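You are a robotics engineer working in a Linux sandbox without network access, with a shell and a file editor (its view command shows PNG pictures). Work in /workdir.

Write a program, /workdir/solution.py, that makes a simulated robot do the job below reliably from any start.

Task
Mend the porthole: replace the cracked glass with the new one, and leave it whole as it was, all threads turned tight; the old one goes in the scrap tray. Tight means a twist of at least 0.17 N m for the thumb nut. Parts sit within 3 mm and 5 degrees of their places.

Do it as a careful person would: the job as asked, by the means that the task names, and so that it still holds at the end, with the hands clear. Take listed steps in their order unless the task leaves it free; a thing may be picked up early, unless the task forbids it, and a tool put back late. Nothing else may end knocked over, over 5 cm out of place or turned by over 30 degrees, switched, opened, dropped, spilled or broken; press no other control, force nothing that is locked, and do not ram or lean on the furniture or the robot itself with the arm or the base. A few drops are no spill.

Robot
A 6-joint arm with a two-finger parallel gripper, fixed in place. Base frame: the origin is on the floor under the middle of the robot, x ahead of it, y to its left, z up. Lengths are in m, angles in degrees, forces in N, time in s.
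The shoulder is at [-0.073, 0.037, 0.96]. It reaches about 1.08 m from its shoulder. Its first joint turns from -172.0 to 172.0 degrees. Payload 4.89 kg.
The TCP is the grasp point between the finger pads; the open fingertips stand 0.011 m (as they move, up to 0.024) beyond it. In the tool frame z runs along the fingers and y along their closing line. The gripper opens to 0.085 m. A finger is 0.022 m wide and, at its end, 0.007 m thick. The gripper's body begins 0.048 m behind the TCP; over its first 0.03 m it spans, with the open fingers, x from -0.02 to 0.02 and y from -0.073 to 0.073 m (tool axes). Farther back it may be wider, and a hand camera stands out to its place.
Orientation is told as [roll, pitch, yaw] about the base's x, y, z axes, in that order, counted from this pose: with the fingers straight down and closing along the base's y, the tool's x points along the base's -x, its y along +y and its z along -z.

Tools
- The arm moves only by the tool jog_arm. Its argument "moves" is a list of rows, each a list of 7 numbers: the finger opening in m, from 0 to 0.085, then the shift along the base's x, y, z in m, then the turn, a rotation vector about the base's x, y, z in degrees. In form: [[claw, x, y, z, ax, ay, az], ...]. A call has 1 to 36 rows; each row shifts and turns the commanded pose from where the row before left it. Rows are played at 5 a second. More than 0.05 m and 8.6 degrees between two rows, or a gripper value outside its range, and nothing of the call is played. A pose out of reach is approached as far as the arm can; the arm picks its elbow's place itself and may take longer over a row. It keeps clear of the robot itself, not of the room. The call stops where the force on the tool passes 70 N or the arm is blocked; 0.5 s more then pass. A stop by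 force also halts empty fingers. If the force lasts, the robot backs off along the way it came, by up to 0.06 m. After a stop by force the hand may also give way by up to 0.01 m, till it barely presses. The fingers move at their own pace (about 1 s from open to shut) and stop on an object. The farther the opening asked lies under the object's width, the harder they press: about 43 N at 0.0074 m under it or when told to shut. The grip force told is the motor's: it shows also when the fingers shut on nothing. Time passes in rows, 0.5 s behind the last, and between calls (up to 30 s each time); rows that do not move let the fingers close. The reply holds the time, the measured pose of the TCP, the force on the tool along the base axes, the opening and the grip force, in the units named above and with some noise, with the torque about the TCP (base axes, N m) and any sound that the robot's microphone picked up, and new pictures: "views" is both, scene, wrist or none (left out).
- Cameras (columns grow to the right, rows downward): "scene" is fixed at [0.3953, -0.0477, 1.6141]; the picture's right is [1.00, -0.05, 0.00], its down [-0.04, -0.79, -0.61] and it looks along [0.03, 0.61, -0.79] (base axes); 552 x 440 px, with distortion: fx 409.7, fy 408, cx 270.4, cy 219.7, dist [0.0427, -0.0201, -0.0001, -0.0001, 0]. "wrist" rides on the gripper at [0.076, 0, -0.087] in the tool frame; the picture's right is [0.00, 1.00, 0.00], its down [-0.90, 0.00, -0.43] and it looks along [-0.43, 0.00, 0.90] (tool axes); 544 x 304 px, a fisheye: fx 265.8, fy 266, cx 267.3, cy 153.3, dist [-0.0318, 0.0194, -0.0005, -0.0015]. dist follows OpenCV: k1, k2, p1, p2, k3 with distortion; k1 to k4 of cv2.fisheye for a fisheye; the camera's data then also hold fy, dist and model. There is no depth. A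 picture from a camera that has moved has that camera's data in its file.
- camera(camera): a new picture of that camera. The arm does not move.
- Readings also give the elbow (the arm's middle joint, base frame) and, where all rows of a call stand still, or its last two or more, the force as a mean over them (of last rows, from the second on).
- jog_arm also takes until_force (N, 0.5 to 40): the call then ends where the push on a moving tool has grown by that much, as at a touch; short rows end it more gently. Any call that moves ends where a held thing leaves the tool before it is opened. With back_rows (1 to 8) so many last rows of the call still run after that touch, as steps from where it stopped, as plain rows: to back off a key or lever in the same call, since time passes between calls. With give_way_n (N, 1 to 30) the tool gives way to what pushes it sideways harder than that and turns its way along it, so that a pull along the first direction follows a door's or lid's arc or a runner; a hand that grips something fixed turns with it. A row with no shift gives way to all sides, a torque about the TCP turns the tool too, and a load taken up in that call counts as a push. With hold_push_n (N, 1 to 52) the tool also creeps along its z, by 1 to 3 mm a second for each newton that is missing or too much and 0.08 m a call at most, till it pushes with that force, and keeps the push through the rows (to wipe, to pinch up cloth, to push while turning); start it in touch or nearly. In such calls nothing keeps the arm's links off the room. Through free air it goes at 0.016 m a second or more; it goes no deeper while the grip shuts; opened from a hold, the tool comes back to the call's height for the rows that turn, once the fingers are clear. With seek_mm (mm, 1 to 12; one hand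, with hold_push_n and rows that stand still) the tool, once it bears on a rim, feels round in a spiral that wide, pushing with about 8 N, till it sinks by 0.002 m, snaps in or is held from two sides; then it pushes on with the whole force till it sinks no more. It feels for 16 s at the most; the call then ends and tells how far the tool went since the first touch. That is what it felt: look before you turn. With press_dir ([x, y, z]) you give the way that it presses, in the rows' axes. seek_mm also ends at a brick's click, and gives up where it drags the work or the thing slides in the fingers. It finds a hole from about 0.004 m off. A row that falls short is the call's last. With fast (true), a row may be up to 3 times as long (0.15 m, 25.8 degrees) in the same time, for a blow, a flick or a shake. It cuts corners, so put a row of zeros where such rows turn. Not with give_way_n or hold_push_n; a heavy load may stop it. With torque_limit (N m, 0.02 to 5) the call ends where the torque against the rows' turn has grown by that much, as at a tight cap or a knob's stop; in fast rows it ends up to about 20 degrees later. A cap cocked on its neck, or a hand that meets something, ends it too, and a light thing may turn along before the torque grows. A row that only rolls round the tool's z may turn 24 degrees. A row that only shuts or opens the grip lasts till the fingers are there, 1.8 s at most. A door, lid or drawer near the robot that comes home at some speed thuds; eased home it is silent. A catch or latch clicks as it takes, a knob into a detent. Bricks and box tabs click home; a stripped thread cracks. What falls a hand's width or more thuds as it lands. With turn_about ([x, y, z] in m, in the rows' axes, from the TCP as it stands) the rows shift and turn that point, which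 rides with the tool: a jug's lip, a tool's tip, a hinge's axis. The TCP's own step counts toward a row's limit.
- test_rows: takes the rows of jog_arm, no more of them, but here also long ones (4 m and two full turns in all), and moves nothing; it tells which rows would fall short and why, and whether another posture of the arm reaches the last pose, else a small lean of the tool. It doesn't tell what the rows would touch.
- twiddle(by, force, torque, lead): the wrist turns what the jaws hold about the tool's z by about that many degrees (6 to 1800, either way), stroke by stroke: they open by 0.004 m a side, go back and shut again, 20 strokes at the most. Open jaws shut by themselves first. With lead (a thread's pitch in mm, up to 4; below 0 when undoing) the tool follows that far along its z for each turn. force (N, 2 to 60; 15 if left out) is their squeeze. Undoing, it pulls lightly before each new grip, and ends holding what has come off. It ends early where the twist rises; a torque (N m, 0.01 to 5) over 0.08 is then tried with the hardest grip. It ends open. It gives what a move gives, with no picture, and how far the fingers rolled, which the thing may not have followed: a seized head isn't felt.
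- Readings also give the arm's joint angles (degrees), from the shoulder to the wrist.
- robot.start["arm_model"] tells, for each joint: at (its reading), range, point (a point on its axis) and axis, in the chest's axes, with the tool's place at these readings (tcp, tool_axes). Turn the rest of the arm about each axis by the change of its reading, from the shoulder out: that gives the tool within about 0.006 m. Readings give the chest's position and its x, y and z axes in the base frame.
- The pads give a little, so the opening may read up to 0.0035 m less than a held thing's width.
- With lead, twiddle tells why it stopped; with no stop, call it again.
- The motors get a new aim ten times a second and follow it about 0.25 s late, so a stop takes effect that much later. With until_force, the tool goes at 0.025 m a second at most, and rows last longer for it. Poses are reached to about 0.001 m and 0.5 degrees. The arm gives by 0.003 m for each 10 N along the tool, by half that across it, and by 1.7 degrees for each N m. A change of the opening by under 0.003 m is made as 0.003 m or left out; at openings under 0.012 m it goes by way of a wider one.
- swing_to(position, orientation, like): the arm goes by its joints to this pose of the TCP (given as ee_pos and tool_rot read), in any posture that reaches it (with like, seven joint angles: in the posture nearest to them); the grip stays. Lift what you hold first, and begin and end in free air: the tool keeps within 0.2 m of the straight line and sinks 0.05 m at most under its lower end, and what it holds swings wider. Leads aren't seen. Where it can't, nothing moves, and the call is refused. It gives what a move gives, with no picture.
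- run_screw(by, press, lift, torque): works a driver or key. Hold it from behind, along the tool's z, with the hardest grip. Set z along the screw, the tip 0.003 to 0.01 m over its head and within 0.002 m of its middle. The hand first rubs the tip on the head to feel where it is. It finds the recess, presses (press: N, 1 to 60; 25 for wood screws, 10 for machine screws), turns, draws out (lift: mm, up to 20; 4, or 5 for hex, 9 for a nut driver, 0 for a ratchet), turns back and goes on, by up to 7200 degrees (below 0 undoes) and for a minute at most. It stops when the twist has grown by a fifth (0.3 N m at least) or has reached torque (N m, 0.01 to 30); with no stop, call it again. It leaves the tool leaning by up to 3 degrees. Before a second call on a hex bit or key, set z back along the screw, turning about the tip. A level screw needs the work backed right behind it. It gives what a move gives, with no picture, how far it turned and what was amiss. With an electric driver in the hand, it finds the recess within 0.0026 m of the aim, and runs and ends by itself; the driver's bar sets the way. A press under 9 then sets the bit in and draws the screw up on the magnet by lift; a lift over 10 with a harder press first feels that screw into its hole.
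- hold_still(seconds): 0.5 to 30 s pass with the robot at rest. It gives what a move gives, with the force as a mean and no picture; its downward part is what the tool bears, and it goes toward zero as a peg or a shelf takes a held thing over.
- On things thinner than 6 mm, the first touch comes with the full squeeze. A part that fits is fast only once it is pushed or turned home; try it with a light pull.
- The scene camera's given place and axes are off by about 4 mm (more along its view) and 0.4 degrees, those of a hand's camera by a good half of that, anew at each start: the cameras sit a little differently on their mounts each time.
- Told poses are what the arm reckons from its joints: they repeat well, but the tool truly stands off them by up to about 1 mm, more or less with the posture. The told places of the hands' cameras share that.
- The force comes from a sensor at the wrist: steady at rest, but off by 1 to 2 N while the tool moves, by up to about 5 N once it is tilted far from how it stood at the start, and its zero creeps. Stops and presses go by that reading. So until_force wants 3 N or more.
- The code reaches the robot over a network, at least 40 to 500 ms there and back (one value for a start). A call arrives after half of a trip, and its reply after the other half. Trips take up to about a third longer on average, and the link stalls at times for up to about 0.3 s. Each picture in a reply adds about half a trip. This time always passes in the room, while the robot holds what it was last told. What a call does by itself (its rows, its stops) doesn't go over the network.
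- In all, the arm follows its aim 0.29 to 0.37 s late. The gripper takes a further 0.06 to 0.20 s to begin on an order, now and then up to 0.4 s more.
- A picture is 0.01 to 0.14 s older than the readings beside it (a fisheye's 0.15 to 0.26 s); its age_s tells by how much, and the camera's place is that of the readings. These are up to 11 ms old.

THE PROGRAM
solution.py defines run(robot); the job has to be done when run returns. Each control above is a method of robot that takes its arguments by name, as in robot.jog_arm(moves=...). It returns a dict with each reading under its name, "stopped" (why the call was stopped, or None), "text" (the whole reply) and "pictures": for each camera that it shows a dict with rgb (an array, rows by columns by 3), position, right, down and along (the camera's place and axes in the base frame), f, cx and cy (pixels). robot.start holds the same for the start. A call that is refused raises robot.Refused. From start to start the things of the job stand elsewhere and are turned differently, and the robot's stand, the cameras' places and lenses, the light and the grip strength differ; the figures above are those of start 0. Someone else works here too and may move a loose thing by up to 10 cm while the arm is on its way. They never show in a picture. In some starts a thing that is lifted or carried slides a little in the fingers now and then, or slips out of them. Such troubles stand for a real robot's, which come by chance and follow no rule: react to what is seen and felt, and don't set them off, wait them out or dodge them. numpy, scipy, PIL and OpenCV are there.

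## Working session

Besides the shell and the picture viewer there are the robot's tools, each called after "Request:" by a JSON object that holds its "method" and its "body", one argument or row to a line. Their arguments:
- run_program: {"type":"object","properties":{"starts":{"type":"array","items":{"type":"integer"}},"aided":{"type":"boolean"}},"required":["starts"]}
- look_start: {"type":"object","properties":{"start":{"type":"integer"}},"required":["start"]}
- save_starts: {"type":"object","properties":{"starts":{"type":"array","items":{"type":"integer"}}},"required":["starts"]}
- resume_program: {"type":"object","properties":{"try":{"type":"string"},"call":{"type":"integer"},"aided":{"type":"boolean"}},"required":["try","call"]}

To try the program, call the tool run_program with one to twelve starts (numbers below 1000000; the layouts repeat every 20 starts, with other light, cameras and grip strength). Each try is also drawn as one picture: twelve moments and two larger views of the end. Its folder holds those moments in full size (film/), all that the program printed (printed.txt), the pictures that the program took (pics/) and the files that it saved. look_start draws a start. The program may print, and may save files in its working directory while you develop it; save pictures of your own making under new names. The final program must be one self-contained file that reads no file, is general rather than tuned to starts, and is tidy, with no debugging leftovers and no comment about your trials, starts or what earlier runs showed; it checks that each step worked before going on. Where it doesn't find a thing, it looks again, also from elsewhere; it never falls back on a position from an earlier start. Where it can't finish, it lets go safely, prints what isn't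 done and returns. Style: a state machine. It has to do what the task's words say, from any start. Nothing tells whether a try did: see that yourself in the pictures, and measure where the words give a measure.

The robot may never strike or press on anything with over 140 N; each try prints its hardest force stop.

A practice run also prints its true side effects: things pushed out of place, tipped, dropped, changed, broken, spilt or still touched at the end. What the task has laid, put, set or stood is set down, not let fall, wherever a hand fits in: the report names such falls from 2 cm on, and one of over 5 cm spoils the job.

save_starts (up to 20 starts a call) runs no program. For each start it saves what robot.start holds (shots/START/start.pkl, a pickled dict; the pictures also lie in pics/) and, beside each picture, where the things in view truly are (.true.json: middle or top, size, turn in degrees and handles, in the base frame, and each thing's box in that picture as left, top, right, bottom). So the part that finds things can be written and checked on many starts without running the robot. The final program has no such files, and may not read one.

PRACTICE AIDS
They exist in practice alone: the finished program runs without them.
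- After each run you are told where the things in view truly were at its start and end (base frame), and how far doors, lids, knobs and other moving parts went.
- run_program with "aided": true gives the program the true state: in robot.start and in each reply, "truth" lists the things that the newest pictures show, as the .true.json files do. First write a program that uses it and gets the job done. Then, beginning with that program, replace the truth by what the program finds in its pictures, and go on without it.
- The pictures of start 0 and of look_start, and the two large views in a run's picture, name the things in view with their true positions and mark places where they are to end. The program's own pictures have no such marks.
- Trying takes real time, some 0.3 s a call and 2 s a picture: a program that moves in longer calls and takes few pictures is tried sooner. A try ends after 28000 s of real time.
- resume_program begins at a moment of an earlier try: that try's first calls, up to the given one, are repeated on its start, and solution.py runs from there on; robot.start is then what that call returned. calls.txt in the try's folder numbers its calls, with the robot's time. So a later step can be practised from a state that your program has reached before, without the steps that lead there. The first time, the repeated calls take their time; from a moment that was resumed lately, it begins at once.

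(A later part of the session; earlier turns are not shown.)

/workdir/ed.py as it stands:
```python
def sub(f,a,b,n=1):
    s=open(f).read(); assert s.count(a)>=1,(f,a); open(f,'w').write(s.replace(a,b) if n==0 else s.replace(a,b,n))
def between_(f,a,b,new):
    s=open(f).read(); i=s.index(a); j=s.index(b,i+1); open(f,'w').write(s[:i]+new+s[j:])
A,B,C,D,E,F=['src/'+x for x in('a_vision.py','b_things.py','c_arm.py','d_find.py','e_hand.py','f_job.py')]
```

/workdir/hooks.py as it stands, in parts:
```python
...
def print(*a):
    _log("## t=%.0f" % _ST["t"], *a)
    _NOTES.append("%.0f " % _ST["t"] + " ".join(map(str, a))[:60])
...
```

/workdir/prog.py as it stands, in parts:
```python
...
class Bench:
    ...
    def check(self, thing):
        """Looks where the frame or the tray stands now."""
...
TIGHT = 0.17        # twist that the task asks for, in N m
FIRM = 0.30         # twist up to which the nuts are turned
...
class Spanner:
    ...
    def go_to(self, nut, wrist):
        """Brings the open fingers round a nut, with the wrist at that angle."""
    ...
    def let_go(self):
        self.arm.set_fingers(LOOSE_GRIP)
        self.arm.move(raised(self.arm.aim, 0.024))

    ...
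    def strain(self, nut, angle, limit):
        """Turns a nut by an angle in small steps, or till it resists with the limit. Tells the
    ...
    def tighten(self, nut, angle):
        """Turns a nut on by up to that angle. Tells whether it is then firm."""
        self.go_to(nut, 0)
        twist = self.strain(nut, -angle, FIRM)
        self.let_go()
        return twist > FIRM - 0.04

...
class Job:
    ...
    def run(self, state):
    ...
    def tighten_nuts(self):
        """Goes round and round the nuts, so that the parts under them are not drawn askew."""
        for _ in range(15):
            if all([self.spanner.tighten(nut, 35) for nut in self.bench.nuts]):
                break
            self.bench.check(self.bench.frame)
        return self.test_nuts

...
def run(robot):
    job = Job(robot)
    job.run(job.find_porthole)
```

```bash
cd /workdir && cat src/d_find.py src/e_hand.py
```

```text
# ---------------------------------------------------------------------------------------------
# Knowing where things are
# ---------------------------------------------------------------------------------------------
HOVER = 0.12        # height of the TCP over the table at which the fingers clear the porthole
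LIKELY = 0.42       # agreement below which a find is no find
CELL = 0.004        # step of the map of the table
LOOM = 2.2          # how steeply an unknown thing is taken to rise from its outline
ALL_ROUND = (-135, -45, 45, 135)


def pulled_in(place, limit):
    """The place, brought nearer to the robot if it lies beyond that distance."""
    scale = min(1.0, limit / np.linalg.norm(place[:2]))
    return np.array([place[0] * scale, place[1] * scale, place[2]])


def depth_inside(region):
    """For each cell of the table's map, how far it lies inside a region."""
    padded = np.pad(region, 1).astype(np.uint8)
    return CELL * cv2.distanceTransform(padded, cv2.DIST_L2, 5)[1:-1, 1:-1]


def turned_like(where, model, folds):
    """Of the poses in which a thing looks the same, the one that is nearest to a model pose."""
    if not folds:
        axis = where[:3, 2]
        return pose(where[:3, 3], bearing(axis) if abs(axis[2]) < 0.9999 else 0, tilt_of(where))
    options = [where @ pose(yaw=360 * i / folds) for i in range(folds)]
    return max(options, key=lambda option: option[:3, 0] @ model[:3, 0])


class Bench:
    """The things on the table, and the ways of finding them with the cameras."""

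    def __init__(self, arm):
        self.arm = arm
        self.frame, self.tray, self.board = Frame("frame"), Tray("scrap tray"), Board("board")
        frame = self.frame
        self.old_glass = Glass("cracked glass", frame, pose((0, 0, 0.028)))
        self.new_glass = Glass("new glass", frame, self.old_glass.seat, fitted=False)
        self.gasket = Gasket("gasket", frame, pose((0, 0, 0.039)))
        self.bezel = Bezel("bezel", frame, pose((0, 0, 0.047)))
        self.guard = Guard("guard", frame, pose((0, 0, 0.056)))
        self.nuts = [Nut(name + " nut", frame, pose(polar(STUD_CIRCLE, 120 * i, 0.06)))
                     for i, name in enumerate(("first", "second", "third"))]
        self.parts = [self.old_glass, self.new_glass, self.gasket, self.bezel, self.guard, *self.nuts]
        self.spots = self.bare = self.unknown = None
        self.surveys = 0
        self.album = []     # views of the frame with nothing astray on it, and the hand's poses

    def relief(self, *without):
        things = [self.frame, self.tray, self.board, *self.parts]
        return Relief([thing for thing in things if thing not in without])

    def place(self, thing, where):
        thing.where = where
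        for part in self.parts:
            if part.fitted and part.holder is thing:
                part.where = where @ part.seat

    def travel(self, goal):
        """The poses by which the empty hand gets to a goal over the top of everything."""
        aim = self.arm.aim
        if apart(aim, goal) < 0.004 and abs(self.arm.turn_to(goal)) < 3:
            return [goal]
        ends = [raised(end, max(0.0, TABLE + HOVER - end[2, 3])) for end in (aim, goal)]
        return [*[end for end, own in zip(ends, (aim, goal)) if end[2, 3] > own[2, 3]], goal]

    def headroom(self, points):
        """How far points are above the things on the table that are no part of the job."""
        if self.unknown is None:
            return points[..., 2] - TABLE
        cells = np.round((points[..., :2] - self.spots[0, 0, :2]) / CELL).astype(int)
        cells = np.clip(cells, 0, len(self.unknown) - 1)
        return points[..., 2] - self.unknown[cells[..., 1], cells[..., 0]]

    def view_from(self, place, yaw, pitch=0.0):
        limit = 0.92 - 0.3 * max(0.0, place[2] - 0.9) - 0.004 * pitch
        hand = pose(pulled_in(place, limit), yaw, pitch)
        hand = raised(hand, max(0.0, -self.headroom(apply(hand, hand_points(WIDE))).min()))
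        return self.arm.look(*self.travel(hand))

    def views_of(self, place, height, turns):
        """Views from over a place, with the camera swung round it by each of the turns."""
        self.arm.opening = WIDE
        spot = np.r_[place[:2], max(TABLE + HOVER - 0.02, place[2] + height)]
        middle = self.arm.heading(spot)
        turns = sorted(turns, reverse=bool(self.arm.wrist < 0))
        return [self.view_from(spot, middle + turn) for turn in turns]

    def overviews(self, centre):
        """Three views from high up along the table, from a little elsewhere each time."""
        self.arm.opening = WIDE
        middle = np.r_[centre[:2], TABLE + 0.28] - polar(0.03, 137.5 * self.surveys)
        self.surveys += 1
        sides = sorted((-0.2, 0.0, 0.2), reverse=bool(self.arm.aim[1, 3] > centre[1]))
        return [self.view_from(middle + (0, side, 0), 0, 18) for side in sides]

    def spot(self, thing, views, centre, radius):
        """The best fit of the frame, the tray or the board within a radius of a centre."""
        seeds = strewn(centre, radius, int(3000 + 150000 * radius ** 2))
        where, score = search(thing.marks, seeds, views, 2 * LEVEL)[0]
        if thing.where is not None:
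            where = turned_like(where, thing.where, 4 if thing is self.frame else thing.folds)
        return where, score

    def follow(self, thing, views, least=0.0):
        """Finds the frame, the tray or the board anew in views of its place, and tells whether
        that worked. A shift of less than least is put down to the views."""
        for radius in (0.01, 0.14):
            where, score = self.spot(thing, views, thing.where[:3, 3], radius)
            if score > LIKELY:
                if apart(where, thing.where) >= least:
                    self.place(thing, where)
                return True
        return False

    def check(self, thing):
        """Looks where the frame or the tray stands now."""
        self.arm.opening = WIDE
        for _ in range(3):
            before = thing.where
            height = HOVER if thing is self.frame else 0.17
            yaw = yaw_of(before) if thing is self.frame else self.arm.heading(before[:3, 3])
            view = self.view_from(before[:3, 3] + height * UP, yaw)
            if not self.follow(thing, [view]):
                self.survey()
            elif apart(before, thing.where) < 0.01:
                return
        raise Mishap("the %s is not to be found" % thing.name)

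    def discover(self):
        """Finds the frame roughly: in the scene picture, else by looking round with the hand."""
        centre = np.array([0.5, 0.2, TABLE])
        scene = View(self.arm.robot.camera(camera="scene")["pictures"]["scene"])
        where, score = self.spot(self.frame, [scene], centre, 0.7)
        for angle in (35, 70, 0, -35, -70):
            if score > LIKELY:
                break
            place = polar(0.7, angle, TABLE + 0.3)
            where, score = self.spot(self.frame, [self.view_from(place, angle, 18)], place, 0.35)
        if score <= LIKELY:
            raise Mishap("the porthole is not to be found")
        self.place(self.frame, where)

    def calibrate(self):
        """Views the whole porthole from four sides. That tells which way it faces, and how the
        wrist camera really sits on the hand."""
        place = self.frame.where[:3, 3]
        far = self.views_of(place, 0.2, (0,))
        where, score = search(Frame.marks, strewn(place, 0.03, 5000), far, LEVEL + UPRIGHT)[0]
        if score < LIKELY:
            raise Mishap("the porthole is not where it seemed to be")
        self.arm.mount = raised(self.arm.mount, TABLE - where[2, 3])
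        self.place(self.frame, raised(where, TABLE - where[2, 3]))
        views = far + self.views_of(self.frame.where[:3, 3], HOVER, ALL_ROUND)
        spreads = np.r_[[0.003] * 3, [0.006] * 3, 0.003, 0.003, 0.03]

        def fitted(marks, start):
            def place(x):
                for view in views:
                    view.camera = view.hand @ nudged(self.arm.mount, x[:6])
                return nudged(start, np.r_[x[6:8], 0, 0, 0, x[8]])
            x = adjust(marks, place, views, spreads, (7, 6, 5, 4, 3, 2, 2, 1.5, 1.5))
            return place(x), nudged(self.arm.mount, x[:6])

        where = fitted(Frame.marks, self.frame.where)[0]
        holes = Frame.assembled[Frame.assembled[:, 12] == HOLE]
        where = max((where @ pose(yaw=90 * i) for i in range(4)),
                    key=lambda option: agreement(holes, option, views))
        where, mount = fitted(Frame.assembled, where)
        if min(agreement(marks, where, views) for marks in (Frame.marks, holes)) < LIKELY:
            raise Mishap("the views of the porthole do not agree")
        self.arm.mount = mount
        self.place(self.frame, where)
        self.remember(views[1:])

    def remember(self, views):
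        self.album = [(view, np.linalg.inv(self.frame.where) @ view.hand) for view in views]

    def changes(self):
        """Views that show only what is new on the frame; brass is hard to make out on brass."""
        self.arm.opening = WIDE
        return [self.arm.look(*self.travel(self.frame.where @ hand)).against(earlier)
                for earlier, hand in self.album]

    def survey(self):
        """Looks over the table for the frame, the tray, the board and the bare cloth between."""
        centre = self.frame.where[:3, 3]
        views = self.overviews(centre)
        for thing in (self.frame, self.tray, self.board):
            if thing.where is None or not self.follow(thing, views):
                where, score = self.spot(thing, views, centre, 0.45)
                if score > LIKELY:
                    self.place(thing, where)
        steps = np.arange(-0.44, 0.44, CELL)
        self.spots = np.dstack(np.meshgrid(centre[0] + steps, centre[1] + steps, TABLE))
        green = [np.nan_to_num(view.share(GREEN, self.spots)) for view in views]
        self.bare = cv2.medianBlur((np.max(green, axis=0) > 0.5).astype(np.uint8), 3) > 0
        known = self.bare | (self.relief().height(self.spots) > TABLE + 0.001)
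        self.unknown = TABLE + np.minimum(LOOM * depth_inside(~known), 0.24)
        return views

    def free_spots(self, part, room):
        """Places on the bare table with that much room round them, nearest to the part first."""
        free = self.bare & (self.relief(part).height(self.spots) < TABLE + 0.001)
        roomy = (depth_inside(free) > room) & (np.linalg.norm(self.spots[..., :2], axis=2) < 0.88)
        spots = self.spots[::2, ::2][roomy[::2, ::2]]
        return spots[np.argsort(np.linalg.norm(spots - part.where[:3, 3], axis=1))]

    def candidates(self, part, views, centre, radius):
        """Fits of a loose part within a radius of a centre, best first. It has to rest on
        something, and cannot be where something else is."""
        relief = self.relief(part)
        twins = [other.where[:3, 3] for other in self.parts if type(other) is type(part)
                 and other is not part and other.where is not None]

        def plausible(poses):
            corners, places = placed(part.corners, poses), poses[:, :3, 3]
            possible = ((corners[..., 2].min(1) > TABLE - 0.004)
                        & (np.linalg.norm(places[:, :2] - centre[:2], axis=1) < radius + 0.01)
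                        & (poses[:, 2, 2] >= np.cos(np.radians(part.steepest + 0.1)) - 1e-3)
                        & ~relief.inside(placed(part.core, poses)).any(1))
            for twin in twins:
                possible &= np.linalg.norm(places - twin, axis=1) > 0.9 * part.radius
            afloat = np.maximum(relief.clearance(corners) - part.belly - 0.004, 0)
            strange = self.headroom(places) < -0.05
            return possible * np.where(strange, 0.6, 1) / (1 + (afloat / 0.01) ** 2)

        seeds = fallen(part, centre, radius, int(min(20000 + 3e6 * radius ** 2, 90000)), relief)
        if part.where is not None:
            seeds = np.vstack([seeds, scattered(part.where[None], 500, FREE)])
        found = search(part.marks, seeds, views, FREE, plausible, 0.005 + radius / 10)
        fits = [self.levelled(part, fit, views, relief) for fit in found]
        fits = [(where, score * plausible(where[None])[0]) for where, score in fits]
        return sorted(fits, key=lambda fit: -fit[1])

    @staticmethod
    def levelled(part, fit, views, relief):
        """The fit with the part lying flat, unless the views speak for a tilt. On even ground a
        nut cannot lean just a little."""
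        where, score = fit
        middle = part.corners.mean(0)
        flat = pose(yaw=yaw_of(where)) if where[2, 2] > 0 else pose(pitch=180)
        flat[:3, 3] = apply(where, middle) - flat[:3, :3] @ middle
        flat, flat_score = refine(part.marks, flat, views, FREE * (1, 1, 1, 1e-3, 1e-3, 1))
        even = np.ptp(relief.height(apply(flat, part.corners))) < 0.002
        doubt = 0.25 if isinstance(part, Nut) and even and abs(where[2, 2]) > 0.9 else 0.05
        return (flat, flat_score) if flat_score > score - doubt else fit

    def examine(self, part, place):
        """The best fit of a part in close views of a place."""
        fit = self.candidates(part, self.views_of(place, 0.1, (-50, 50)), place, 0.035)[0]
        found = fit[0][:3, 3]
        if fit[1] > LIKELY and np.linalg.norm((found - place)[:2]) > 0.02:
            fit = self.candidates(part, self.views_of(found, 0.1, (-50, 50)), found, 0.02)[0]
        return fit

    def sightings(self, part):
        """Fits of a loose part in a widening search: where it was last, on the frame, round the
        last place, and anywhere on the table."""
        middle, tried = self.frame.where[:3, 3], []

        def closer_looks(fits):
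            for place in (where[:3, 3] for where, _ in fits):
                if all(np.linalg.norm(place - other) > 0.015 for other in tried):
                    tried.append(place)
                    yield self.examine(part, place)

        if part.where is not None:
            last = part.where[:3, 3]
            yield self.examine(part, last)
            if isinstance(part, Nut) and apart(part.where, self.frame.where) < 0.15:
                where, score = self.candidates(part, self.changes(), middle, 0.11)[0]
                yield where, score / 0.6
            views = self.views_of(last, 0.19, (-90, 0, 90))
            yield from closer_looks(self.candidates(part, views, last, 0.16)[:4])
        yield from closer_looks(self.candidates(part, self.survey(), middle, 0.42))

    def locate(self, part):
        """Searches for a loose part till it is found for sure, or takes the best likely find."""
        where, best = None, 0.0
        for fit in self.sightings(part):
            if fit[1] > best:
                where, best = fit
            if best > part.sure:
                break
        if best < part.sure - 0.18:
            raise Mishap("the %s is not to be found" % part.name)
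        part.where = turned_like(where, part.where, part.folds)

    def look_at(self, part):
        """Brings the part's place up to date. A loose nut may turn out to be on its stud."""
        if part.fitted:
            self.check(part.holder)
            return
        self.locate(part)
        if isinstance(part, Nut):
            off = np.linalg.inv(self.frame.where @ part.seat) @ part.where
            part.fitted = bool(np.linalg.norm(off[:2, 3]) < 0.003 and -0.003 < off[2, 3] < 0.012
                               and tilt_of(off) < 12)

    def lies_aside(self, part):
        """Whether the part lies flat, neither on the frame nor in the tray."""
        ground = Relief([self.frame, self.tray]).height(part.where[:3, 3])
        return not part.fitted and tilt_of(part.where) < 5 and ground < TABLE + 0.001

    def gasket_clings(self):
        """Whether the bezel, lying flat, has the gasket under it."""
        place = self.bezel.where[:3, 3]
        return place[2] - self.relief(self.bezel, self.gasket).highest(place, 0.025) > Bezel.belly / 2

    def confirm_seat(self, part):
        """Checks by sight that a part that was just set on the frame sits in its seat."""
        views = self.views_of(self.frame.where[:3, 3], HOVER, ALL_ROUND)
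        if not self.follow(self.frame, views):
            raise Mishap("the frame is not where it was")
        seat = self.frame.where @ part.seat
        where, score = refine(part.marks, seat, views, FREE)
        off = np.linalg.inv(seat) @ where
        if score < LIKELY or np.linalg.norm(off[:3, 3]) > 0.003 or tilt_of(off) > 4:
            raise Mishap("the %s does not sit right" % part.name)
        part.fitted, part.where = True, seat
        self.remember(views)


# ---------------------------------------------------------------------------------------------
# Handling the parts
# ---------------------------------------------------------------------------------------------
GAP = 0.007             # how far a carried part keeps above what is under it
DRAG = 0.025            # how far a part is drawn when the fingers have no room round it
NUT_LEAN = (-25, 65)    # how far the hand can be pitched near the table, for its camera and body


def lean_of(grip):
    """By how much a part is pitched in the hand."""
    return np.degrees(np.arctan2(grip[0, 2], grip[2, 2]))


def righting_pitch(grip):
    """The hand's pitch that stands the held part upright, or else on its rim, and the tilt left."""
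    for rest in (0, 90, -90):
        wanted = wrap(rest - lean_of(grip))
        pitch = np.clip(wanted, *NUT_LEAN)
        if abs(wanted - pitch) <= 12:
            return pitch, abs(rest)
    return 0.0, 180


class Handler:
    """Takes, carries and sets down one part at a time."""

    def __init__(self, arm, bench):
        self.arm, self.bench = arm, bench
        self.held = None
        self.grip = None        # pose of the held part in the hand

    def surroundings(self, part):
        bench = self.bench
        return bench.relief(part, *([bench.gasket] if part is bench.bezel else []))

    def choose(self, options, part, margin=0.004, openings=None):
        """Of (cost, hand pose) pairs, the pose that is cheapest, clear of things and in reach.
        Failed attempts at the part bring in an element of chance."""
        relief = self.surroundings(part)
        points = np.vstack([hand_points(gap) for gap in openings or (part.opening, part.width)])
        ranked = []
        for cost, hand in options:
            twist = abs(wrap(yaw_of(hand) - self.arm.heading(hand[:3, 3])))
            filled = apply(hand, points)
            clearance = min(relief.clearance(filled),
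                            self.bench.headroom(filled[points[:, 2] > 0.045]).min())
            if twist < (WRIST_LIMIT if tilt_of(hand) < 25 else 125) and clearance > -0.001:
                cost += (twist / 150) ** 2 + 400 * max(0.0, margin - clearance)
                ranked.append((cost + part.attempts * RANDOM.random(), hand))
        for _, hand in sorted(ranked, key=lambda entry: entry[0])[:12]:
            if self.arm.reaches(raised(hand, 0.06), hand):
                return hand
        raise Cramped("the hand finds no room for the %s" % part.name)

    def grasps(self, part):
        """The ways to take a loose part, with their costs."""
        if isinstance(part, Nut) and tilt_of(part.where) > 1:
            return self.tumbled_grasps(part)
        spins = range(0, 360, 120 if part.folds else 15)
        hands = [part.where @ pose(yaw=spin) @ pose(part.grip, flip)
                 for spin in spins for flip in ((0, 180) if part.folds else (0,))]
        facing = yaw_of(part.where if part.folds else self.bench.frame.where)
        return [(abs(wrap(yaw_of(hand) - facing)) / 200, hand) for hand in hands]

    @staticmethod
    def tumbled_grasps(nut):
        """The ways to take a nut across its rim. Those are cheapest from which it can be set down
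        nearest to upright; the others only serve to bring it into the open."""
        options = []
        for spin in range(0, 360, 15):
            closing = (nut.where @ pose(yaw=spin))[:3, 1]
            if abs(closing[2]) > 0.55:
                continue
            level = pose(apply(nut.where, nut.waist * UP), bearing(closing) - 90, 0,
                         np.degrees(np.arcsin(closing[2])))
            for pitch in (-15, 0, 15, 30, 45, 60):
                for depth in (0.019, 0.0215, 0.024):
                    hand = level @ pose(pitch=pitch) @ pose(depth * UP)
                    grip = np.linalg.inv(hand) @ nut.where
                    back, rest = righting_pitch(grip)
                    left = abs(wrap(lean_of(grip) + back)) - rest
                    options.append((rest / 20 + (tilt_of(hand) + abs(back)) / 100
                                    + abs(left) / 20 + 60 * depth, hand))
        return options

    def take(self, part):
        """Closes the fingers on a part that has just been looked at, and lifts it."""
        arm = self.arm
        try:
            if part.attempts % 3 == 2 and not part.fitted:
                raise Cramped("the %s cannot be taken where it lies" % part.name)
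            hand = part.where @ pose(part.grip) if part.fitted else self.choose(
                self.grasps(part), part, 0.002 if isinstance(part, Nut) else 0.004)
        except Cramped:
            self.drag(part)
            raise
        finally:
            part.attempts += 1
        arm.opening, part.fitted = part.opening, False
        arm.move(*self.bench.travel(hand @ pose(0.028 * UP)))
        if arm.feel(hand, 6, 0.003) and np.linalg.norm((hand - arm.hand)[:3, 3]) > 0.002:
            raise Mishap("the fingers met something on their way to the %s" % part.name)
        grip = np.linalg.inv(arm.hand) @ part.where
        grip[1, 3] -= apply(grip, part.waist * UP)[1]
        arm.set_fingers(part.squeeze)
        if not -0.0045 < arm.width - part.width < 0.002:
            raise Mishap("the fingers did not close on the %s" % part.name)
        self.held, self.grip = part, grip
        self.lift()
        part.attempts = 0

    def drag(self, part):
        """Draws a part towards the open, with the shut fingertips pressing lightly on its top."""
        arm, relief = self.arm, self.surroundings(part)
        corners = apply(part.where, part.corners)
        top = corners[corners[:, 2] > corners[:, 2].max() - 0.002].mean(0)

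        def crowding(way):
            ahead = corners + np.linspace(0.2, 1, 5)[:, None, None] * polar(DRAG, way)
            heights = relief.height(ahead)
            return np.maximum(heights - ahead[..., 2], 0).mean() + 0.1 * heights.mean()

        way = min(RANDOM.uniform(0, 360, 12), key=crowding)
        options = [(100 * shift, pose(top + polar(shift, way, finger_reach(0)), yaw))
                   for shift in (0, 0.004, 0.008) for yaw in range(0, 360, 20)]
        hand = self.choose(options, part, 0.002, (0.0,))
        arm.opening = 0.0
        arm.move(*self.bench.travel(raised(hand, 0.012)))
        if arm.feel(raised(hand, -0.006), 4, 0.001):
            arm.feel(pose(polar(DRAG, way)) @ arm.aim, 7, 0.003)
        arm.move(raised(arm.aim, 0.02))

    def clear_height(self, hand, relief):
        """The height of the hand, at that place and turn, at which it and its part are clear."""
        part, where = self.held, hand @ self.grip
        corners = apply(where, part.corners) - part.belly * UP
        points = apply(hand, hand_points(part.width + 0.01))
        ground = relief.highest(apply(where, part.waist * UP), part.radius + 0.008)
        rise = max(ground - corners[:, 2].min(), -relief.clearance(points),
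                   -self.bench.headroom(np.vstack([corners, points])).min())
        return hand[2, 3] + rise + GAP

    def lift(self):
        """Raises the held part clear of what it rested on, or off the studs."""
        arm, part = self.arm, self.held
        rise = self.clear_height(arm.aim, self.surroundings(part)) - arm.aim[2, 3]
        if arm.feel(raised(arm.aim, max(rise, GAP)), 9, 0.003):
            self.release()
            raise Mishap("the %s does not come free" % part.name)

    def carry(self, goal):
        """Carries the held part low over the things on the table, till it is just above the goal."""
        arm, relief = self.arm, self.surroundings(self.held)
        turn, lean = arm.turn_to(goal), abs(tilt_of(goal) - tilt_of(arm.aim))
        count = int(max(apart(arm.aim, goal) / 0.012, (abs(turn) + lean) / 7)) + 1
        path = [arm.aim, *between(arm.aim, goal, turn, count)]
        heights = np.pad([self.clear_height(hand, relief) for hand in path], 1, "edge")
        heights = np.max([heights[:-2], heights[1:-1], heights[2:]], axis=0)
        path = [raised(hand, height - hand[2, 3]) for hand, height in zip(path, heights)]
        if arm.play(arm.rows(path, 0.016), until_force=7 + lean / 20):
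            raise Mishap("the %s met something on its way" % self.held.name)
        arm.trim_aim()
        self.check_held()

    def check_held(self):
        if self.arm.width < self.held.width - 0.0045:
            raise Dropped("the %s is no longer between the fingers" % self.held.name)

    def lower(self, goal, beyond):
        """Lowers the held part till it bears on something. Tells how far above the goal that is."""
        self.arm.feel(raised(goal, -beyond), 4, 0.0015)
        self.check_held()
        return self.arm.hand[2, 3] - goal[2, 3]

    def part_with(self):
        """Notes that the held part is out of the hand, somewhere near where it was held."""
        if self.held is not None:
            self.held.where = self.arm.hand @ self.grip
        self.held = None

    def release(self):
        """Opens the fingers a little and draws them straight back."""
        arm = self.arm
        opening = min(WIDE, arm.width + 0.012) if self.held is None else self.held.opening
        self.part_with()
        arm.set_fingers(opening)
        arm.move(arm.aim @ pose(0.035 * UP), step=0.015)

    def resting(self, place, yaw, pitch):
        """The hand's pose at which the held part rests on the level of a place."""
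        hand = pose(yaw=yaw, pitch=pitch)
        where = hand @ self.grip
        hand[:2, 3] = place[:2] - apply(where, self.held.waist * UP)[:2]
        hand[2, 3] = place[2] - apply(where, self.held.corners)[:, 2].min()
        return hand

    def set_down(self, goal):
        self.carry(goal)
        self.lower(goal, 0.006)
        self.release()

    def park(self):
        """Sets the held part down on the bare table, upright if one turn of the hand can do that."""
        arm, part = self.arm, self.held
        part.where = arm.hand @ self.grip
        pitch, rest = righting_pitch(self.grip)
        spots = self.bench.free_spots(part, max(part.radius + 0.018, 0.034))
        spots = spots[:120:8] if abs(pitch) < 30 else spots[::1 + len(spots) // 40]
        relief, points = self.surroundings(part), hand_points(part.opening)
        options = []
        for spot in spots:
            for turn in range(-180, 180, 20):
                yaw = yaw_of(arm.aim) + turn
                hand, opposite = (self.resting(spot, yaw + half, pitch) for half in (0, 180))
                twist = abs(wrap(yaw - arm.heading(spot)))
                if rest and (abs(twist - 90) > 25 or relief.clearance(apply(opposite, points)) < 0):
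                    continue
                options.append((8 * apart(hand, arm.aim) + abs(turn) / 250, hand))
        self.set_down(self.choose(options, part, 0.001))

    def sight_grip(self, view):
        """Measures how the part sits in the fingers, in which it may have slid."""
        part, own = self.held, [view.in_hand()]
        near = refine(part.marks, self.grip, own, GRIPPED / 4)
        freedom = GRIPPED * ((1, 1, 0.05, 1, 0.05, 1) if isinstance(part, Nut) else 1)
        far = search(part.marks, scattered(self.grip[None], 3000, 1.5 * freedom), own, freedom)[0]
        self.grip = (far if far[1] > near[1] + 0.18 else near)[0]

    def seat_hand(self, seat, yaw):
        """The hand's pose that brings the held part to a seat; at that yaw if the part is round."""
        if self.held.folds:
            return seat @ np.linalg.inv(self.grip)
        hand = pose(yaw=yaw, pitch=-lean_of(self.grip))
        hand[:3, 3] = seat[:3, 3] - (hand @ self.grip)[:3, 3]
        return hand

    def insert(self, seat, tolerance, yaw):
        """Brings the held part to a seat, given in the frame's axes, and lowers it home. Tells
        how far above the seat it came to rest."""
        arm, frame, part = self.arm, self.bench.frame, self.held
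        goal = self.seat_hand(frame.where @ seat, yaw)
        for _ in range(3):
            self.carry(goal)
            view, before = arm.look(), goal
            self.sight_grip(view)
            if not self.bench.follow(frame, [view], least=0.002):
                raise Mishap("the frame is not where it was")
            goal = self.seat_hand(frame.where @ seat, yaw)
            if np.abs(goal - before)[:3, 3].max() < 0.003:
                break
        above = arm.aim[2, 3] - goal[2, 3]
        for shift in [np.zeros(3)] + [polar(0.0013, angle) for angle in (0, 180, 60, 240, 120, 300)]:
            aim = pose(shift) @ goal
            arm.move(raised(aim, above), step=0.004)
            height = self.lower(aim, 0.005)
            if height < tolerance:
                return height
            above = height + 0.003
            arm.move(raised(arm.aim, 0.003), step=0.004)
        raise Mishap("the %s does not go home" % part.name)
```

```bash
cd /workdir && cat src/b_things.py && cat dev.py x_drop.py && ls runs | tail -30
```

```text
# ---------------------------------------------------------------------------------------------
# The things of the job. Each has its origin in the middle of its underside. Its marks are what
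# the cameras look for; its blocks are convex lumps that the hand has to keep clear of.
# ---------------------------------------------------------------------------------------------
TABLE = 0.74
STUD_CIRCLE = 0.047
STUD_TOP = 0.069
LUG = (STUD_CIRCLE, 0, 0)


def drum(radius, low, high, centre=(0, 0, 0)):
    return np.array([polar(radius, angle, z) + centre
                     for z in (low, high) for angle in range(0, 360, 30)])


def around(times, *blocks):
    return [apply(pose(yaw=360 * i / times), block) for block in blocks for i in range(times)]


def hoop(inner, outer, height):
    return around(12, np.array([polar(radius, angle, z) for radius in (inner, outer)
                                for angle in (-16, 16) for z in (0, height)]))


def glass_rim(z, side):
    """The near half of the upper rim shines, and so does the far half of the lower one, which
    refraction lifts to half height."""
    marks = ring(RIDGE, 0.0254, z, 40)
    marks[:, 6:9] = marks[:, 9:12] = side * 0.98 * marks[:, :3] * (1, 1, 0) / 0.0254 + 0.19 * UP
    return marks


class Thing:
    """Something on the table. It looks the same in as many turns about z as it has folds."""
    belly = 0.0     # depth of what may cling to its underside

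    def __init__(self, name):
        self.name = name
        self.where = None


class Frame(Thing):
    folds = 1
    marks = np.vstack([ring(EDGE, 0.0706, 0.0288, 72), ring(BRASS, 0.063, 0.028, 18),
                       repeated(4, line(EDGE, (0.0845, -0.07, 0.0184), (0.0845, 0.07, 0.0184), 16),
                                ring(WOOD, 0.009, 0.02, 3, centre=(0.068, 0.068, 0)))])
    blocks = [box((-0.085, 0.085), (-0.085, 0.085), (0, 0.02)), drum(0.072, 0, 0.028),
              *hoop(0.027, 0.031, 0.032), *around(3, drum(0.003, 0, STUD_TOP, LUG))]
    assembled = np.vstack([marks, ring(EDGE, 0.0076, 0.076, 12),
                           repeated(3, ring(HOLE, 0.0033, 0.074, 10, centre=LUG))])


class Tray(Thing):
    folds = 2
    floor = 0.004
    marks = repeated(2, line(EDGE, (0.06, -0.05, 0.031), (0.06, 0.05, 0.031), 12),
                     line(EDGE, (-0.045, 0.065, 0.031), (0.045, 0.065, 0.031), 12),
                     ring(RED, 0.047, 0.02, 8, span=(0, 180)))
    blocks = [box((-0.06, 0.06), (-0.065, 0.065), (0, floor)),
              *around(2, box((0.056, 0.06), (-0.065, 0.065), (0, 0.032)),
                      box((-0.06, 0.06), (0.061, 0.065), (0, 0.032)))]


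class Board(Thing):
    folds = 4
    marks = repeated(4, line(EDGE, (0.115, -0.105, 0.009), (0.115, 0.105, 0.009), 12),
                     line(EDGE, (0.109, -0.1, 0.009), (0.109, 0.1, 0.009), 11),
                     line(GREY, (0.097, -0.1, 0.01), (0.097, 0.1, 0.01), 5))
    blocks = [box((-0.115, 0.115), (-0.115, 0.115), (0, 0.01))]


class Part(Thing):
    """A part of the porthole. It is taken across its width with the TCP at grip, and belongs at
    seat in the axes of its holder. While it is fitted there, it goes where the holder goes."""
    folds = 0       # a round part has none
    waist = 0.005   # height of its middle
    steepest = 50   # the most that it may lean when it lies loose
    sure = 0.6      # agreement at which a find needs no second opinion
    core = np.zeros((0, 3))     # points well inside it, where nothing else can be

    def __init__(self, name, holder, seat, fitted=True):
        super().__init__(name)
        self.holder, self.seat, self.fitted = holder, seat, fitted
        self.corners = np.vstack(self.blocks)
        self.attempts = 0       # how often in a row it could not be taken


class Nut(Part):
    radius, width, opening, squeeze, grip = 0.0125, 0.0245, 0.036, 0.016, (0, 0, 0.031)
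    waist, steepest = 0.0095, 180
    marks = np.vstack([ring(EDGE, 0.0121, 0.014, 24, wall=True), ring(HOLE, 0.0031, 0.014, 12),
                       ring(BRASS, 0.008, 0.014, 8), ring(BRASS, 0.0122, waist, 8, face=0),
                       ring(EDGE, 0.0121, 0.0055, 24, face=-1, wall=True),
                       ring(EDGE, 0.0068, 0, 12, face=-1), ring(HOLE, 0.003, 0, 12, face=-1),
                       ring(BRASS, 0.0095, 0.005, 8, face=-1)])
    blocks = [drum(0.0125, 0.005, 0.014), drum(0.007, 0, 0.005)]
    core = ring(BRASS, 0.0075, waist, 8)[:, :3]


class Guard(Part):
    radius, width, opening, squeeze, grip = 0.056, 0.0157, 0.030, 0.006, (0, 0, 0.037)
    folds = 3
    marks = np.vstack([ring(EDGE, 0.0077, 0.02, 12), ring(GREY, 0.004, 0.02, 4),
                       repeated(3, ring(EDGE, 0.0089, 0.004, 12, centre=LUG, span=(-155, 155)),
                                ring(HOLE, 0.0033, 0.004, 6, centre=LUG),
                                ring(GREY, 0.006, 0.004, 5, centre=LUG),
                                line(GREY, (0.012, 0, 0.012), (0.036, 0, 0.004), 3))])
    blocks = [drum(0.008, 0.006, 0.02),
              *around(3, drum(0.009, 0, 0.004, LUG),
                      box((0.008, 0.024), (-0.002, 0.002), (0.008, 0.013)),
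                      box((0.024, 0.04), (-0.002, 0.002), (0.003, 0.008)))]


class Bezel(Part):
    radius, width, opening, squeeze, grip = 0.056, 0.060, 0.072, 0.050, (0.002, 0, 0.021)
    folds = 3
    belly = 0.008
    marks = np.vstack([ring(EDGE, 0.0199, 0.009, 30), ring(BRASS, 0.025, 0.009, 12),
                       repeated(3, ring(EDGE, 0.0295, 0.009, 10, span=(16, 104)),
                                ring(EDGE, 0.0088, 0.009, 10, centre=LUG, span=(-130, 130)),
                                ring(HOLE, 0.0035, 0.009, 6, centre=LUG),
                                line(EDGE, (0.031, 0.0061, 0.009), (0.04, 0.0061, 0.009), 2),
                                line(EDGE, (0.031, -0.0061, 0.009), (0.04, -0.0061, 0.009), 2),
                                ring(BRASS, 0.006, 0.009, 3, centre=LUG))])
    blocks = [*hoop(0.02, 0.03, 0.009),
              *around(3, drum(0.009, 0, 0.009, LUG), box((0.03, 0.04), (-0.006, 0.006), (0, 0.009)))]


class Gasket(Part):
    radius, width, opening, squeeze, grip = 0.029, 0.058, 0.070, 0.053, (0, 0, 0.0218)
    marks = np.vstack([ring(EDGE, 0.0288, 0.008, 36, wall=True), ring(EDGE, 0.021, 0.008, 30),
                       ring(RED, 0.025, 0.008, 16)])
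    blocks = hoop(0.021, 0.029, 0.008)


class Glass(Part):
    radius, width, opening, squeeze, grip = 0.026, 0.0518, 0.066, 0.043, (0, 0, 0.029)
    sure = 0.7
    marks = np.vstack([glass_rim(0.0163, 1), glass_rim(0.0075, -1)])
    blocks = [drum(0.026, 0, 0.016)]


class Relief:
    """The heights of the table and of some things on it, on a grid of millimetres."""
    SIZE = 1600
    CORNER = np.array([-0.3, -0.5])

    def __init__(self, things):
        self.grid = np.full((self.SIZE, self.SIZE), TABLE, np.float32)
        self.blocks = [apply(thing.where, block) for thing in things if thing.where is not None
                       for block in thing.blocks]
        for block in sorted(self.blocks, key=lambda corners: corners[:, 2].max()):
            hull = cv2.convexHull(self.cells(block).astype(np.int32))
            cv2.fillConvexPoly(self.grid, hull, float(block[:, 2].max()))

    def solid(self):
        """The space that the things fill, in layers of cubes of two millimetres."""
        solid = np.zeros((50, self.SIZE // 2, self.SIZE // 2), np.uint8)
        for block in self.blocks:
            hull = cv2.convexHull(self.cells(block).astype(np.int32) // 2)
            for layer in solid[self.layers(block).min():self.layers(block).max() + 1]:
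                cv2.fillConvexPoly(layer, hull, 1)
        return solid

    @staticmethod
    def layers(points):
        return np.clip((points[..., 2] - TABLE) * 500 - 0.25, 0, 49).astype(int)

    def inside(self, points):
        cells = self.cells(points) // 2
        return self.solid[self.layers(points), cells[..., 1], cells[..., 0]] > 0

    def cells(self, points):
        return np.clip((points[..., :2] - self.CORNER) * 1000 + 0.5, 0, self.SIZE - 1).astype(int)

    def height(self, points):
        cells = self.cells(points)
        return self.grid[cells[..., 1], cells[..., 0]]

    def clearance(self, points):
        return (points[..., 2] - self.height(points)).min(-1)

    def highest(self, place, radius):
        """The greatest height within a radius of a place."""
        column, row = self.cells(place)
        reach = int(1000 * radius)
        rows, columns = np.ogrid[-reach:reach + 1, -reach:reach + 1]
        patch = self.grid[row - reach:row + reach + 1, column - reach:column + reach + 1]
        return float(patch[np.hypot(rows, columns) <= reach].max())


def placed(points, poses):
    """Up to sixty of the points, at each of many poses."""
    points = points[::1 + len(points) // 60]
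    return points @ poses[:, :3, :3].transpose(0, 2, 1) + poses[:, None, :3, 3]


def strewn(centre, radius, count, leans=0.0):
    """Random poses on the table within a radius of a centre, leaning by the given angles."""
    reach, angle = radius * np.sqrt(RANDOM.random(count)), RANDOM.uniform(0, 2 * np.pi, count)
    spins = RANDOM.uniform(0, 360, (2, count))
    poses = np.tile(pose((0, 0, TABLE)), (count, 1, 1))
    angles = np.c_[spins[0], np.broadcast_to(leans, count), spins[1]]
    poses[:, :3, :3] = Rotation.from_euler("zyz", angles, degrees=True).as_matrix()
    poses[:, :2, 3] = centre[:2] + np.c_[reach * np.cos(angle), reach * np.sin(angle)]
    return poses


def fallen(part, centre, radius, count, relief):
    """Random poses in which a part might have come to rest on the relief."""
    if isinstance(part, Nut):
        leans = RANDOM.choice([0, 0, 180, 180, 42, 90, -1, -1], count)
        leans = np.where(leans < 0, np.degrees(np.arccos(RANDOM.uniform(-1, 1, count))), leans)
    else:
        leans = np.abs(RANDOM.normal(0, 18, count)) * (RANDOM.random(count) < 0.6)
    poses = strewn(centre, radius, count, leans)
    for batch in batches(poses):
        batch[:, 2, 3] -= relief.clearance(placed(part.corners, batch))
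    poses[:, 2, 3] += part.belly * RANDOM.integers(2, size=count)
    return poses
import os,pickle,glob,sys,time,numpy as np,cv2
np.set_printoptions(precision=4,suppress=True,linewidth=170)
for f in sorted(glob.glob('/workdir/src/*.py')): exec(compile(open(f).read(),f,'exec'))
def remount(d):
    """calibrates the rigid mount for an old run from its pictures 1..5"""
    key='/workdir/v/mnt_'+d.strip('/').replace('/','_')+'.npy'
    if os.path.exists(key): return np.load(key)
    os_=[pickle.load(open(f,'rb')) for f in sorted(glob.glob(d+'/00[1-5]*.pkl'))]
    H=[pose(o['ee_pos'],*o['tool_rot'][::-1]) for o in os_]
    M0=np.linalg.inv(H[0])@told_camera(os_[0]['pictures']['wrist'])
    vs=[View(o['pictures']['wrist'],h,M0,o['width']) for o,h in zip(os_,H)]
    t=[t for t in os_[1]['truth'] if t['name']=='porthole frame'][0]; T0=pose([*t['centre'][:2],0.74],t['yaw']+90)
    def place(x):
        for v in vs: v.camera=v.hand@nudged(M0,x[:6])
        return nudged(T0,np.array([x[6],x[7],0,0,0,x[8]]))
    x=adjust(Frame.assembled,place,vs,np.r_[[.003]*3,[.006]*3,.003,.003,.03],(7,6,5,4,3,2,2,1.5,1.5))
    print('remount',d,np.round(x*1000,1),'%.2f'%agreement(Frame.assembled,place(x),vs))
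    M=nudged(M0,x[:6]); np.save(key,M); return M
def load(f,mount=None):
    f=sorted(glob.glob(f))[0]
    o=pickle.load(open(f,'rb')); p=o['pictures']['wrist']
    if mount is None: mount=o['mount'] if np.shape(o.get('mount'))==(4,4) else remount(os.path.dirname(f))
    tool=pose(o['ee_pos'],*o['tool_rot'][::-1])
    v=View(p,tool,mount,o['width']); v.truth=o.get('truth',[]); v.tool=tool; v.name=f; v.o=o; return v
def tru(v,name): return [t for t in v.truth if t['name']==name]
def draw(v,items=(),sc=2,mask=True,crop=None):
    im=cv2.resize(np.clip(v.rgb[:,:,::-1]*(110/v.rgb.mean()),0,255).astype(np.uint8),None,fx=sc,fy=sc,interpolation=cv2.INTER_CUBIC)
    if mask:
        cs,_=cv2.findContours(cv2.resize(v.clear,None,fx=sc,fy=sc).astype(np.uint8),cv2.RETR_LIST,cv2.CHAIN_APPROX_SIMPLE); cv2.drawContours(im,cs,-1,(255,255,0),1)
    for marks,T in items:
        px,n,fa=(a[0] for a in cast(marks,T[None],v))
        for p,k,f in zip(px,marks[:,12],fa):
            if f: cv2.circle(im,tuple(np.round(((p+.5)*sc-.5)*16).astype(int)),20,[(255,0,255),(0,0,255),(255,0,0),(255,255,255)][min(3,int(k))],-1,cv2.LINE_AA,4)
    if crop is not None:
        c=(v.project(np.array(crop[0],float))*sc).astype(int); h=crop[1]*sc
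        im=cv2.getRectSubPix(im,(2*h,2*h),(float(c[0]),float(c[1])))
    return im
def mont(ims,cols,out='v/a.png'):
    H=max(i.shape[0] for i in ims);W=max(i.shape[1] for i in ims)
    ims=[cv2.copyMakeBorder(i,0,H-i.shape[0],0,W-i.shape[1],0) for i in ims]
    while len(ims)%cols: ims.append(ims[0]*0)
    cv2.imwrite(out,np.vstack([np.hstack(ims[i:i+cols]) for i in range(0,len(ims),cols)]))
def tpose(t,z=None):
    c=np.array(t['centre'],float); y=t['yaw']+90
    if t['name'] in('porthole bezel','porthole guard'): c=c-polar(0.01175,y)
    if z is not None: c[2]=z
    return pose(c,y)
from scipy.optimize import least_squares
def dims(make,d0,T0,vs,sp=(.003,.003,.0005,.01,.01,.03),reaches=(4,3,2,2,1.5),ds=0.002):
    d0=np.array(d0); sp=np.r_[sp,[ds]*len(d0)]; x=np.zeros(len(sp))
    place=lambda x:(nudged(T0,x[:6]),make(*(d0+x[6:])))
    for reach in reaches:
        T,M=place(x*sp); M=np.c_[M,np.arange(len(M))]; F=[trace(M,T,v,reach) for v in vs]
        def res(x):
            T,M=place(x*sp)
            return np.r_[np.concatenate([((v.project(apply(T,M[o[:,13].astype(int),:3]))-p)*n).sum(1)*np.sqrt(s) for v,(o,p,n,s) in zip(vs,F)]),x*0.3]
        x=least_squares(res,x,loss='cauchy',f_scale=0.25*reach,max_nfev=6).x
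    T,M=place(x*sp); print(vs[0].name[5:].ljust(36),np.round((x*sp)[:6]*1000,1),np.round(1000*(d0+(x*sp)[6:]),1),'%.2f'%agreement(M,T,vs)); return M,T

import os as _os
_RNG = np.random.default_rng(int.from_bytes(_os.urandom(4), "little"))
_DROPS = {}
def _carry(self, goal, f=Handler.carry):
    job = _ST["job"]; part = self.held; key = (part.name, job.pending.__name__[:3])
    chance = _CHANCE(part)
    if _DROPS.get(key, 0) >= _MOST or _RNG.random() > chance: return f(self, goal)
    arm = self.arm; play = arm.play
    def cut(rows, **k):
        arm.play = play
        n = int(_RNG.integers(0, len(rows))); _DROPS[key] = _DROPS.get(key, 0) + 1
        for r in rows[n:]: r[0] = min(WIDE, part.width + 0.008)
        arm.opening = min(WIDE, part.width + 0.008)
        play(rows[:n + 2], **k); _log("DROP", part.name, n, len(rows), _f(arm.hand @ self.grip))
        raise Dropped("let fall on purpose")
    arm.play = cut
    try: f(self, goal)
    finally: arm.play = play
Handler.carry = _carry
def _final(self, f=Job.finish):
    self.pending, p = self.test_nuts, self.pending
    try: self.free_hand(); self.bench.check(self.bench.frame)
    except Exception: pass
    self.pending = p; f(self)
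Job.finish = _final
022_start327
022_start329
022_start330
022_start331
022_start332
022_start333
023_start340
023_start341
023_start342
023_start346
023_start347
023_start349
023_start350
023_start351
023_start352
023_start353
023_start355
023_start359
024_start360
024_start361
024_start362
024_start366
024_start367
024_start369
024_start370
024_start371
024_start372
024_start373
024_start375
024_start379
```

```bash
cd /workdir && cat > ed1.py <<'EOF'
from ed import *
between_(F,'    def tighten(self, nut, angle):','\n\n# -----','''    def tighten(self, nut, angle):
        """Turns a nut on by up to that angle. Tells whether it is then firm."""
        self.go_to(nut, 0)
        twist = self.strain(nut, -angle, FIRM)
        self.let_go()
        return twist > FIRM - 0.04

    def loosen(self, nut, angle):
        self.go_to(nut, 0)
        self.strain(nut, angle, 2 * FIRM)
        self.let_go()

    def holds(self, nut):
        """Tries whether it takes the asked twist to start a nut back, and then makes it firm."""
        self.go_to(nut, 0)
        self.strain(nut, -40, FIRM)
        back = self.strain(nut, 30, TIGHT + 0.02)
        forth = self.strain(nut, -70, FIRM)
        self.let_go()
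        return back > TIGHT + 0.01 and forth > FIRM - 0.04
''')
between_(F,'    def tighten_nuts(self):','\n\ndef run(robot)','''    def tighten_nuts(self):
        """Goes round and round the nuts, so that the parts under them are not drawn askew."""
        loose = list(self.bench.nuts)
        for _ in range(15):
            loose = [nut for nut in loose if not self.spanner.tighten(nut, 35)]
            if not loose:
                break
        return self.test_nuts

    def test_nuts(self):
        """A nut that is only wedged gets room when the others are eased."""
        bench, spanner = self.bench, self.spanner
        bench.check(bench.frame)
        weak = [nut for nut in bench.nuts if not spanner.holds(nut)]
        if not weak:
            return None
        print("test nuts: not yet tight: " + ", ".join(nut.name for nut in weak))
        others = [nut for nut in bench.nuts if nut is not weak[0]]
        for nut in others:
            spanner.loosen(nut, 35)
        spanner.tighten(weak[0], 35)
        for nut in others:
            spanner.tighten(nut, 20)
        return self.tighten_nuts
''')
EOF
python3 ed1.py; for r in 024_start372; do grep -v "^  " runs/$r/log.txt | cut -c1-190 | awk '/slipped/{f=1} f' | head -60; done
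```

```text
## t=633 fit nuts: the held part slipped out of the fingers
== STATE recover t=633 call 192
SPOT frame r=0.01 [641.4 427.6 740.0 y5.1 t0.0] 0.77 err [0.4, 0.6, 0.5] tilt 0
== STATE fit_nuts t=639 call 195
CANDIDATES first nut r=0.04 [766.7 437.1 743.7 y-124.3 t26.3] 0.44 [773.9 435.8 734.1 y-61.2 t0.0] 0.00 [773.9 435.8 734.2 y-70.6 t0.0] 0.00
CANDIDATES first nut r=0.02 [774.3 436.2 753.4 y-112.8 t180.0] 0.68 [774.3 436.2 753.4 y-110.9 t180.0] 0.67 [774.6 435.3 737.1 y-72.1 t0.0] 0.49
LOCATE first nut [774.3 436.2 753.4 y0.0 t180.0] err [4.3, 16.2, -0.6] tilt 0
CHOOSE [768.3 434.6 767.1 y15.0 t15.0]
CHOOSE [472.8 332.4 762.9 y-45.0 t65.0]
LOWER first nut 0.0
== STATE fit_nuts t=687 call 209
CANDIDATES first nut r=0.04 [468.4 340.8 755.2 y-55.1 t87.1] 0.44 [454.9 355.1 754.4 y-106.5 t89.0] 0.41 [466.6 337.2 752.0 y-142.8 t85.1] 0.37
CANDIDATES first nut r=0.16 [616.2 414.2 786.4 y-115.7 t131.5] 0.39 [520.3 427.9 740.6 y-136.4 t0.0] 0.00 [520.3 427.9 740.6 y163.0 t0.0] 0.00
CANDIDATES first nut r=0.04 [624.8 422.7 810.5 y38.3 t114.0] 0.51 [625.8 423.6 807.0 y-157.0 t115.2] 0.48 [601.5 422.8 777.4 y85.0 t76.1] 0.43
CANDIDATES first nut r=0.04 [520.8 428.2 765.6 y126.5 t180.0] 0.28 [526.0 424.7 746.6 y-23.0 t37.6] 0.00 [526.1 426.7 747.9 y-22.8 t35.0] 0.00
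SPOT frame r=0.01 [640.7 428.6 740.0 y4.9 t0.0] 0.71 err [-0.3, 1.6, 0.5] tilt 0
SPOT scrap tray r=0.01 [618.8 616.9 740.0 y-6.5 t0.0] 0.74 
SPOT board r=0.01 [642.7 196.7 740.0 y-3.6 t0.0] 0.77 err [-0.3, 0.7, 0.0] tilt 0
SURVEY None
CANDIDATES first nut r=0.42 [548.8 779.6 741.1 y13.4 t43.4] 0.39 [748.3 730.0 748.8 y43.5 t56.4] 0.36 [745.9 721.7 754.1 y1.0 t58.5] 0.30
CANDIDATES first nut r=0.04 [552.8 785.9 758.7 y-124.6 t113.2] 0.32 [551.2 772.2 754.3 y-144.1 t77.0] 0.32 [553.3 790.3 752.6 y23.8 t108.6] 0.21
CANDIDATES first nut r=0.04 [723.9 729.5 749.8 y-53.6 t65.1] 0.26 [715.2 739.7 756.1 y-83.5 t121.4] 0.26 [716.8 724.0 747.0 y80.5 t55.8] 0.24
CANDIDATES first nut r=0.04 [602.5 762.5 755.9 y-44.8 t62.6] 0.29 [602.8 767.8 754.6 y162.9 t63.8] 0.25 [602.4 771.4 748.1 y52.3 t68.7] 0.24
CANDIDATES first nut r=0.04 [555.2 772.6 749.3 y-21.8 t74.3] 0.29 [549.9 771.2 755.6 y108.6 t78.0] 0.27 [547.5 771.9 749.4 y113.6 t77.3] 0.24
CANDIDATES first nut r=0.04 [550.6 771.1 753.6 y115.6 t72.6] 0.32 [545.5 771.5 753.4 y7.3 t71.5] 0.30 [548.8 791.1 752.4 y133.0 t107.5] 0.26
LOCATE first nut [624.8 422.7 810.5 y-160.8 t114.0] err [97.8, -7.4, 60.7] tilt 0
CHOOSE [609.4 423.8 829.2 y14.8 t20.2]
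## t=792 fit nuts: the fingers did not close on the first nut
== STATE recover t=792 call 235
SPOT frame r=0.01 [641.6 427.6 740.0 y5.0 t0.0] 0.78 err [0.6, 0.6, 0.5] tilt 0
== STATE fit_nuts t=797 call 238
CANDIDATES first nut r=0.04 [626.0 424.3 809.7 y173.6 t108.6] 0.51 [607.6 417.3 807.0 y57.7 t74.7] 0.48 [624.9 423.7 814.1 y-165.4 t105.7] 0.47
CHANGES 
CANDIDATES first nut r=0.11 [645.8 442.0 805.3 y-35.7 t86.8] 0.18 [654.1 459.2 806.3 y171.3 t95.2] 0.17 [647.6 462.1 809.9 y143.8 t89.9] 0.14
CANDIDATES first nut r=0.16 [520.9 428.0 738.9 y-166.4 t0.0] 0.00 [520.9 428.0 739.2 y32.4 t0.0] 0.00 [520.9 428.0 739.0 y-1.3 t0.0] 0.00
CANDIDATES first nut r=0.04 [525.3 424.6 746.7 y113.2 t33.8] 0.00 [525.3 424.2 746.7 y-119.6 t34.6] 0.00 [520.4 426.1 744.3 y-2.1 t0.0] 0.00
CANDIDATES first nut r=0.04 [522.3 435.1 750.4 y73.8 t44.4] 0.00 [520.2 426.3 745.3 y-91.5 t0.0] 0.00 [521.9 434.5 749.0 y-177.8 t38.3] 0.00
SPOT frame r=0.01 [640.5 428.0 740.0 y4.9 t0.0] 0.69 err [-0.5, 1.0, 0.5] tilt 0
SPOT scrap tray r=0.01 [618.7 616.3 740.0 y-6.6 t0.0] 0.72 
SPOT board r=0.01 [642.6 196.1 740.0 y-3.6 t0.0] 0.80 err [-0.4, 0.1, -0.0] tilt 0
SURVEY None
CANDIDATES first nut r=0.42 [642.4 828.0 749.5 y-135.2 t52.2] 0.43 [604.0 425.2 808.7 y34.8 t82.8] 0.42 [742.8 721.8 759.8 y-18.2 t139.7] 0.32
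CANDIDATES first nut r=0.04 [642.4 821.8 756.2 y34.5 t124.4] 0.40 [648.0 843.9 762.0 y-33.0 t137.3] 0.25 [624.9 829.9 757.3 y122.2 t121.1] 0.23
CANDIDATES first nut r=0.04 [606.7 417.6 805.7 y131.2 t71.0] 0.51 [608.0 412.6 804.1 y-67.0 t77.3] 0.49 [605.3 412.7 778.9 y-123.7 t73.3] 0.49
CANDIDATES first nut r=0.04 [738.2 719.9 758.0 y-138.2 t129.9] 0.53 [740.2 716.9 759.5 y109.3 t132.3] 0.50 [727.9 706.5 748.0 y68.1 t49.7] 0.49
CANDIDATES first nut r=0.04 [722.8 714.6 744.4 y178.9 t53.3] 0.59 [737.3 723.2 755.1 y-165.8 t128.0] 0.57 [733.2 720.0 761.9 y-4.6 t127.1] 0.55
CANDIDATES first nut r=0.02 [703.2 729.0 744.6 y179.7 t58.3] 0.30 [719.3 728.3 746.0 y62.1 t60.3] 0.28 [727.3 733.3 745.9 y60.2 t66.4] 0.23
CANDIDATES first nut r=0.04 [737.8 724.6 744.1 y-14.4 t55.1] 0.26 [736.1 740.5 755.5 y-164.5 t125.0] 0.22 [737.9 724.6 742.3 y162.3 t57.9] 0.00
CANDIDATES first nut r=0.04 [609.2 416.5 803.3 y-43.1 t72.9] 0.42 [610.8 416.0 800.5 y112.0 t72.7] 0.37 [602.8 412.6 781.8 y-92.1 t79.5] 0.33
LOCATE first nut [738.2 719.9 758.0 y-135.6 t129.9] err [213.3, 288.2, 6.5] tilt 0
CHOOSE [728.5 710.5 775.1 y44.4 t15.0]
## t=933 fit nuts: the fingers did not close on the first nut
== STATE recover t=933 call 274
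SPOT frame r=0.01 [641.4 427.7 740.0 y5.1 t0.0] 0.76 err [0.4, 0.7, 0.5] tilt 0
== STATE fit_nuts t=939 call 277
CANDIDATES first nut r=0.04 [738.3 721.5 756.4 y-115.8 t129.0] 0.55 [732.3 707.4 744.4 y150.0 t45.6] 0.47 [725.7 705.7 750.6 y-131.6 t48.4] 0.46
CANDIDATES first nut r=0.16 [753.1 721.2 749.2 y-1.6 t71.5] 0.35 [783.3 752.9 755.0 y40.7 t117.8] 0.31 [735.4 740.4 754.1 y37.6 t110.0] 0.28
CANDIDATES first nut r=0.04 [730.6 734.1 757.8 y95.8 t125.1] 0.37 [738.3 727.5 743.4 y-65.5 t52.9] 0.36 [732.9 721.8 748.3 y88.9 t60.1] 0.33
CANDIDATES first nut r=0.04 [753.9 783.2 755.8 y-56.0 t134.8] 0.43 [744.1 736.4 743.5 y98.4 t48.3] 0.16 [741.4 738.1 745.7 y-80.8 t66.0] 0.13
CANDIDATES first nut r=0.02 [752.5 804.7 755.8 y138.1 t126.2] 0.41 [746.1 788.1 759.2 y-59.1 t118.5] 0.28 [748.0 791.8 757.9 y58.2 t119.1] 0.25
```

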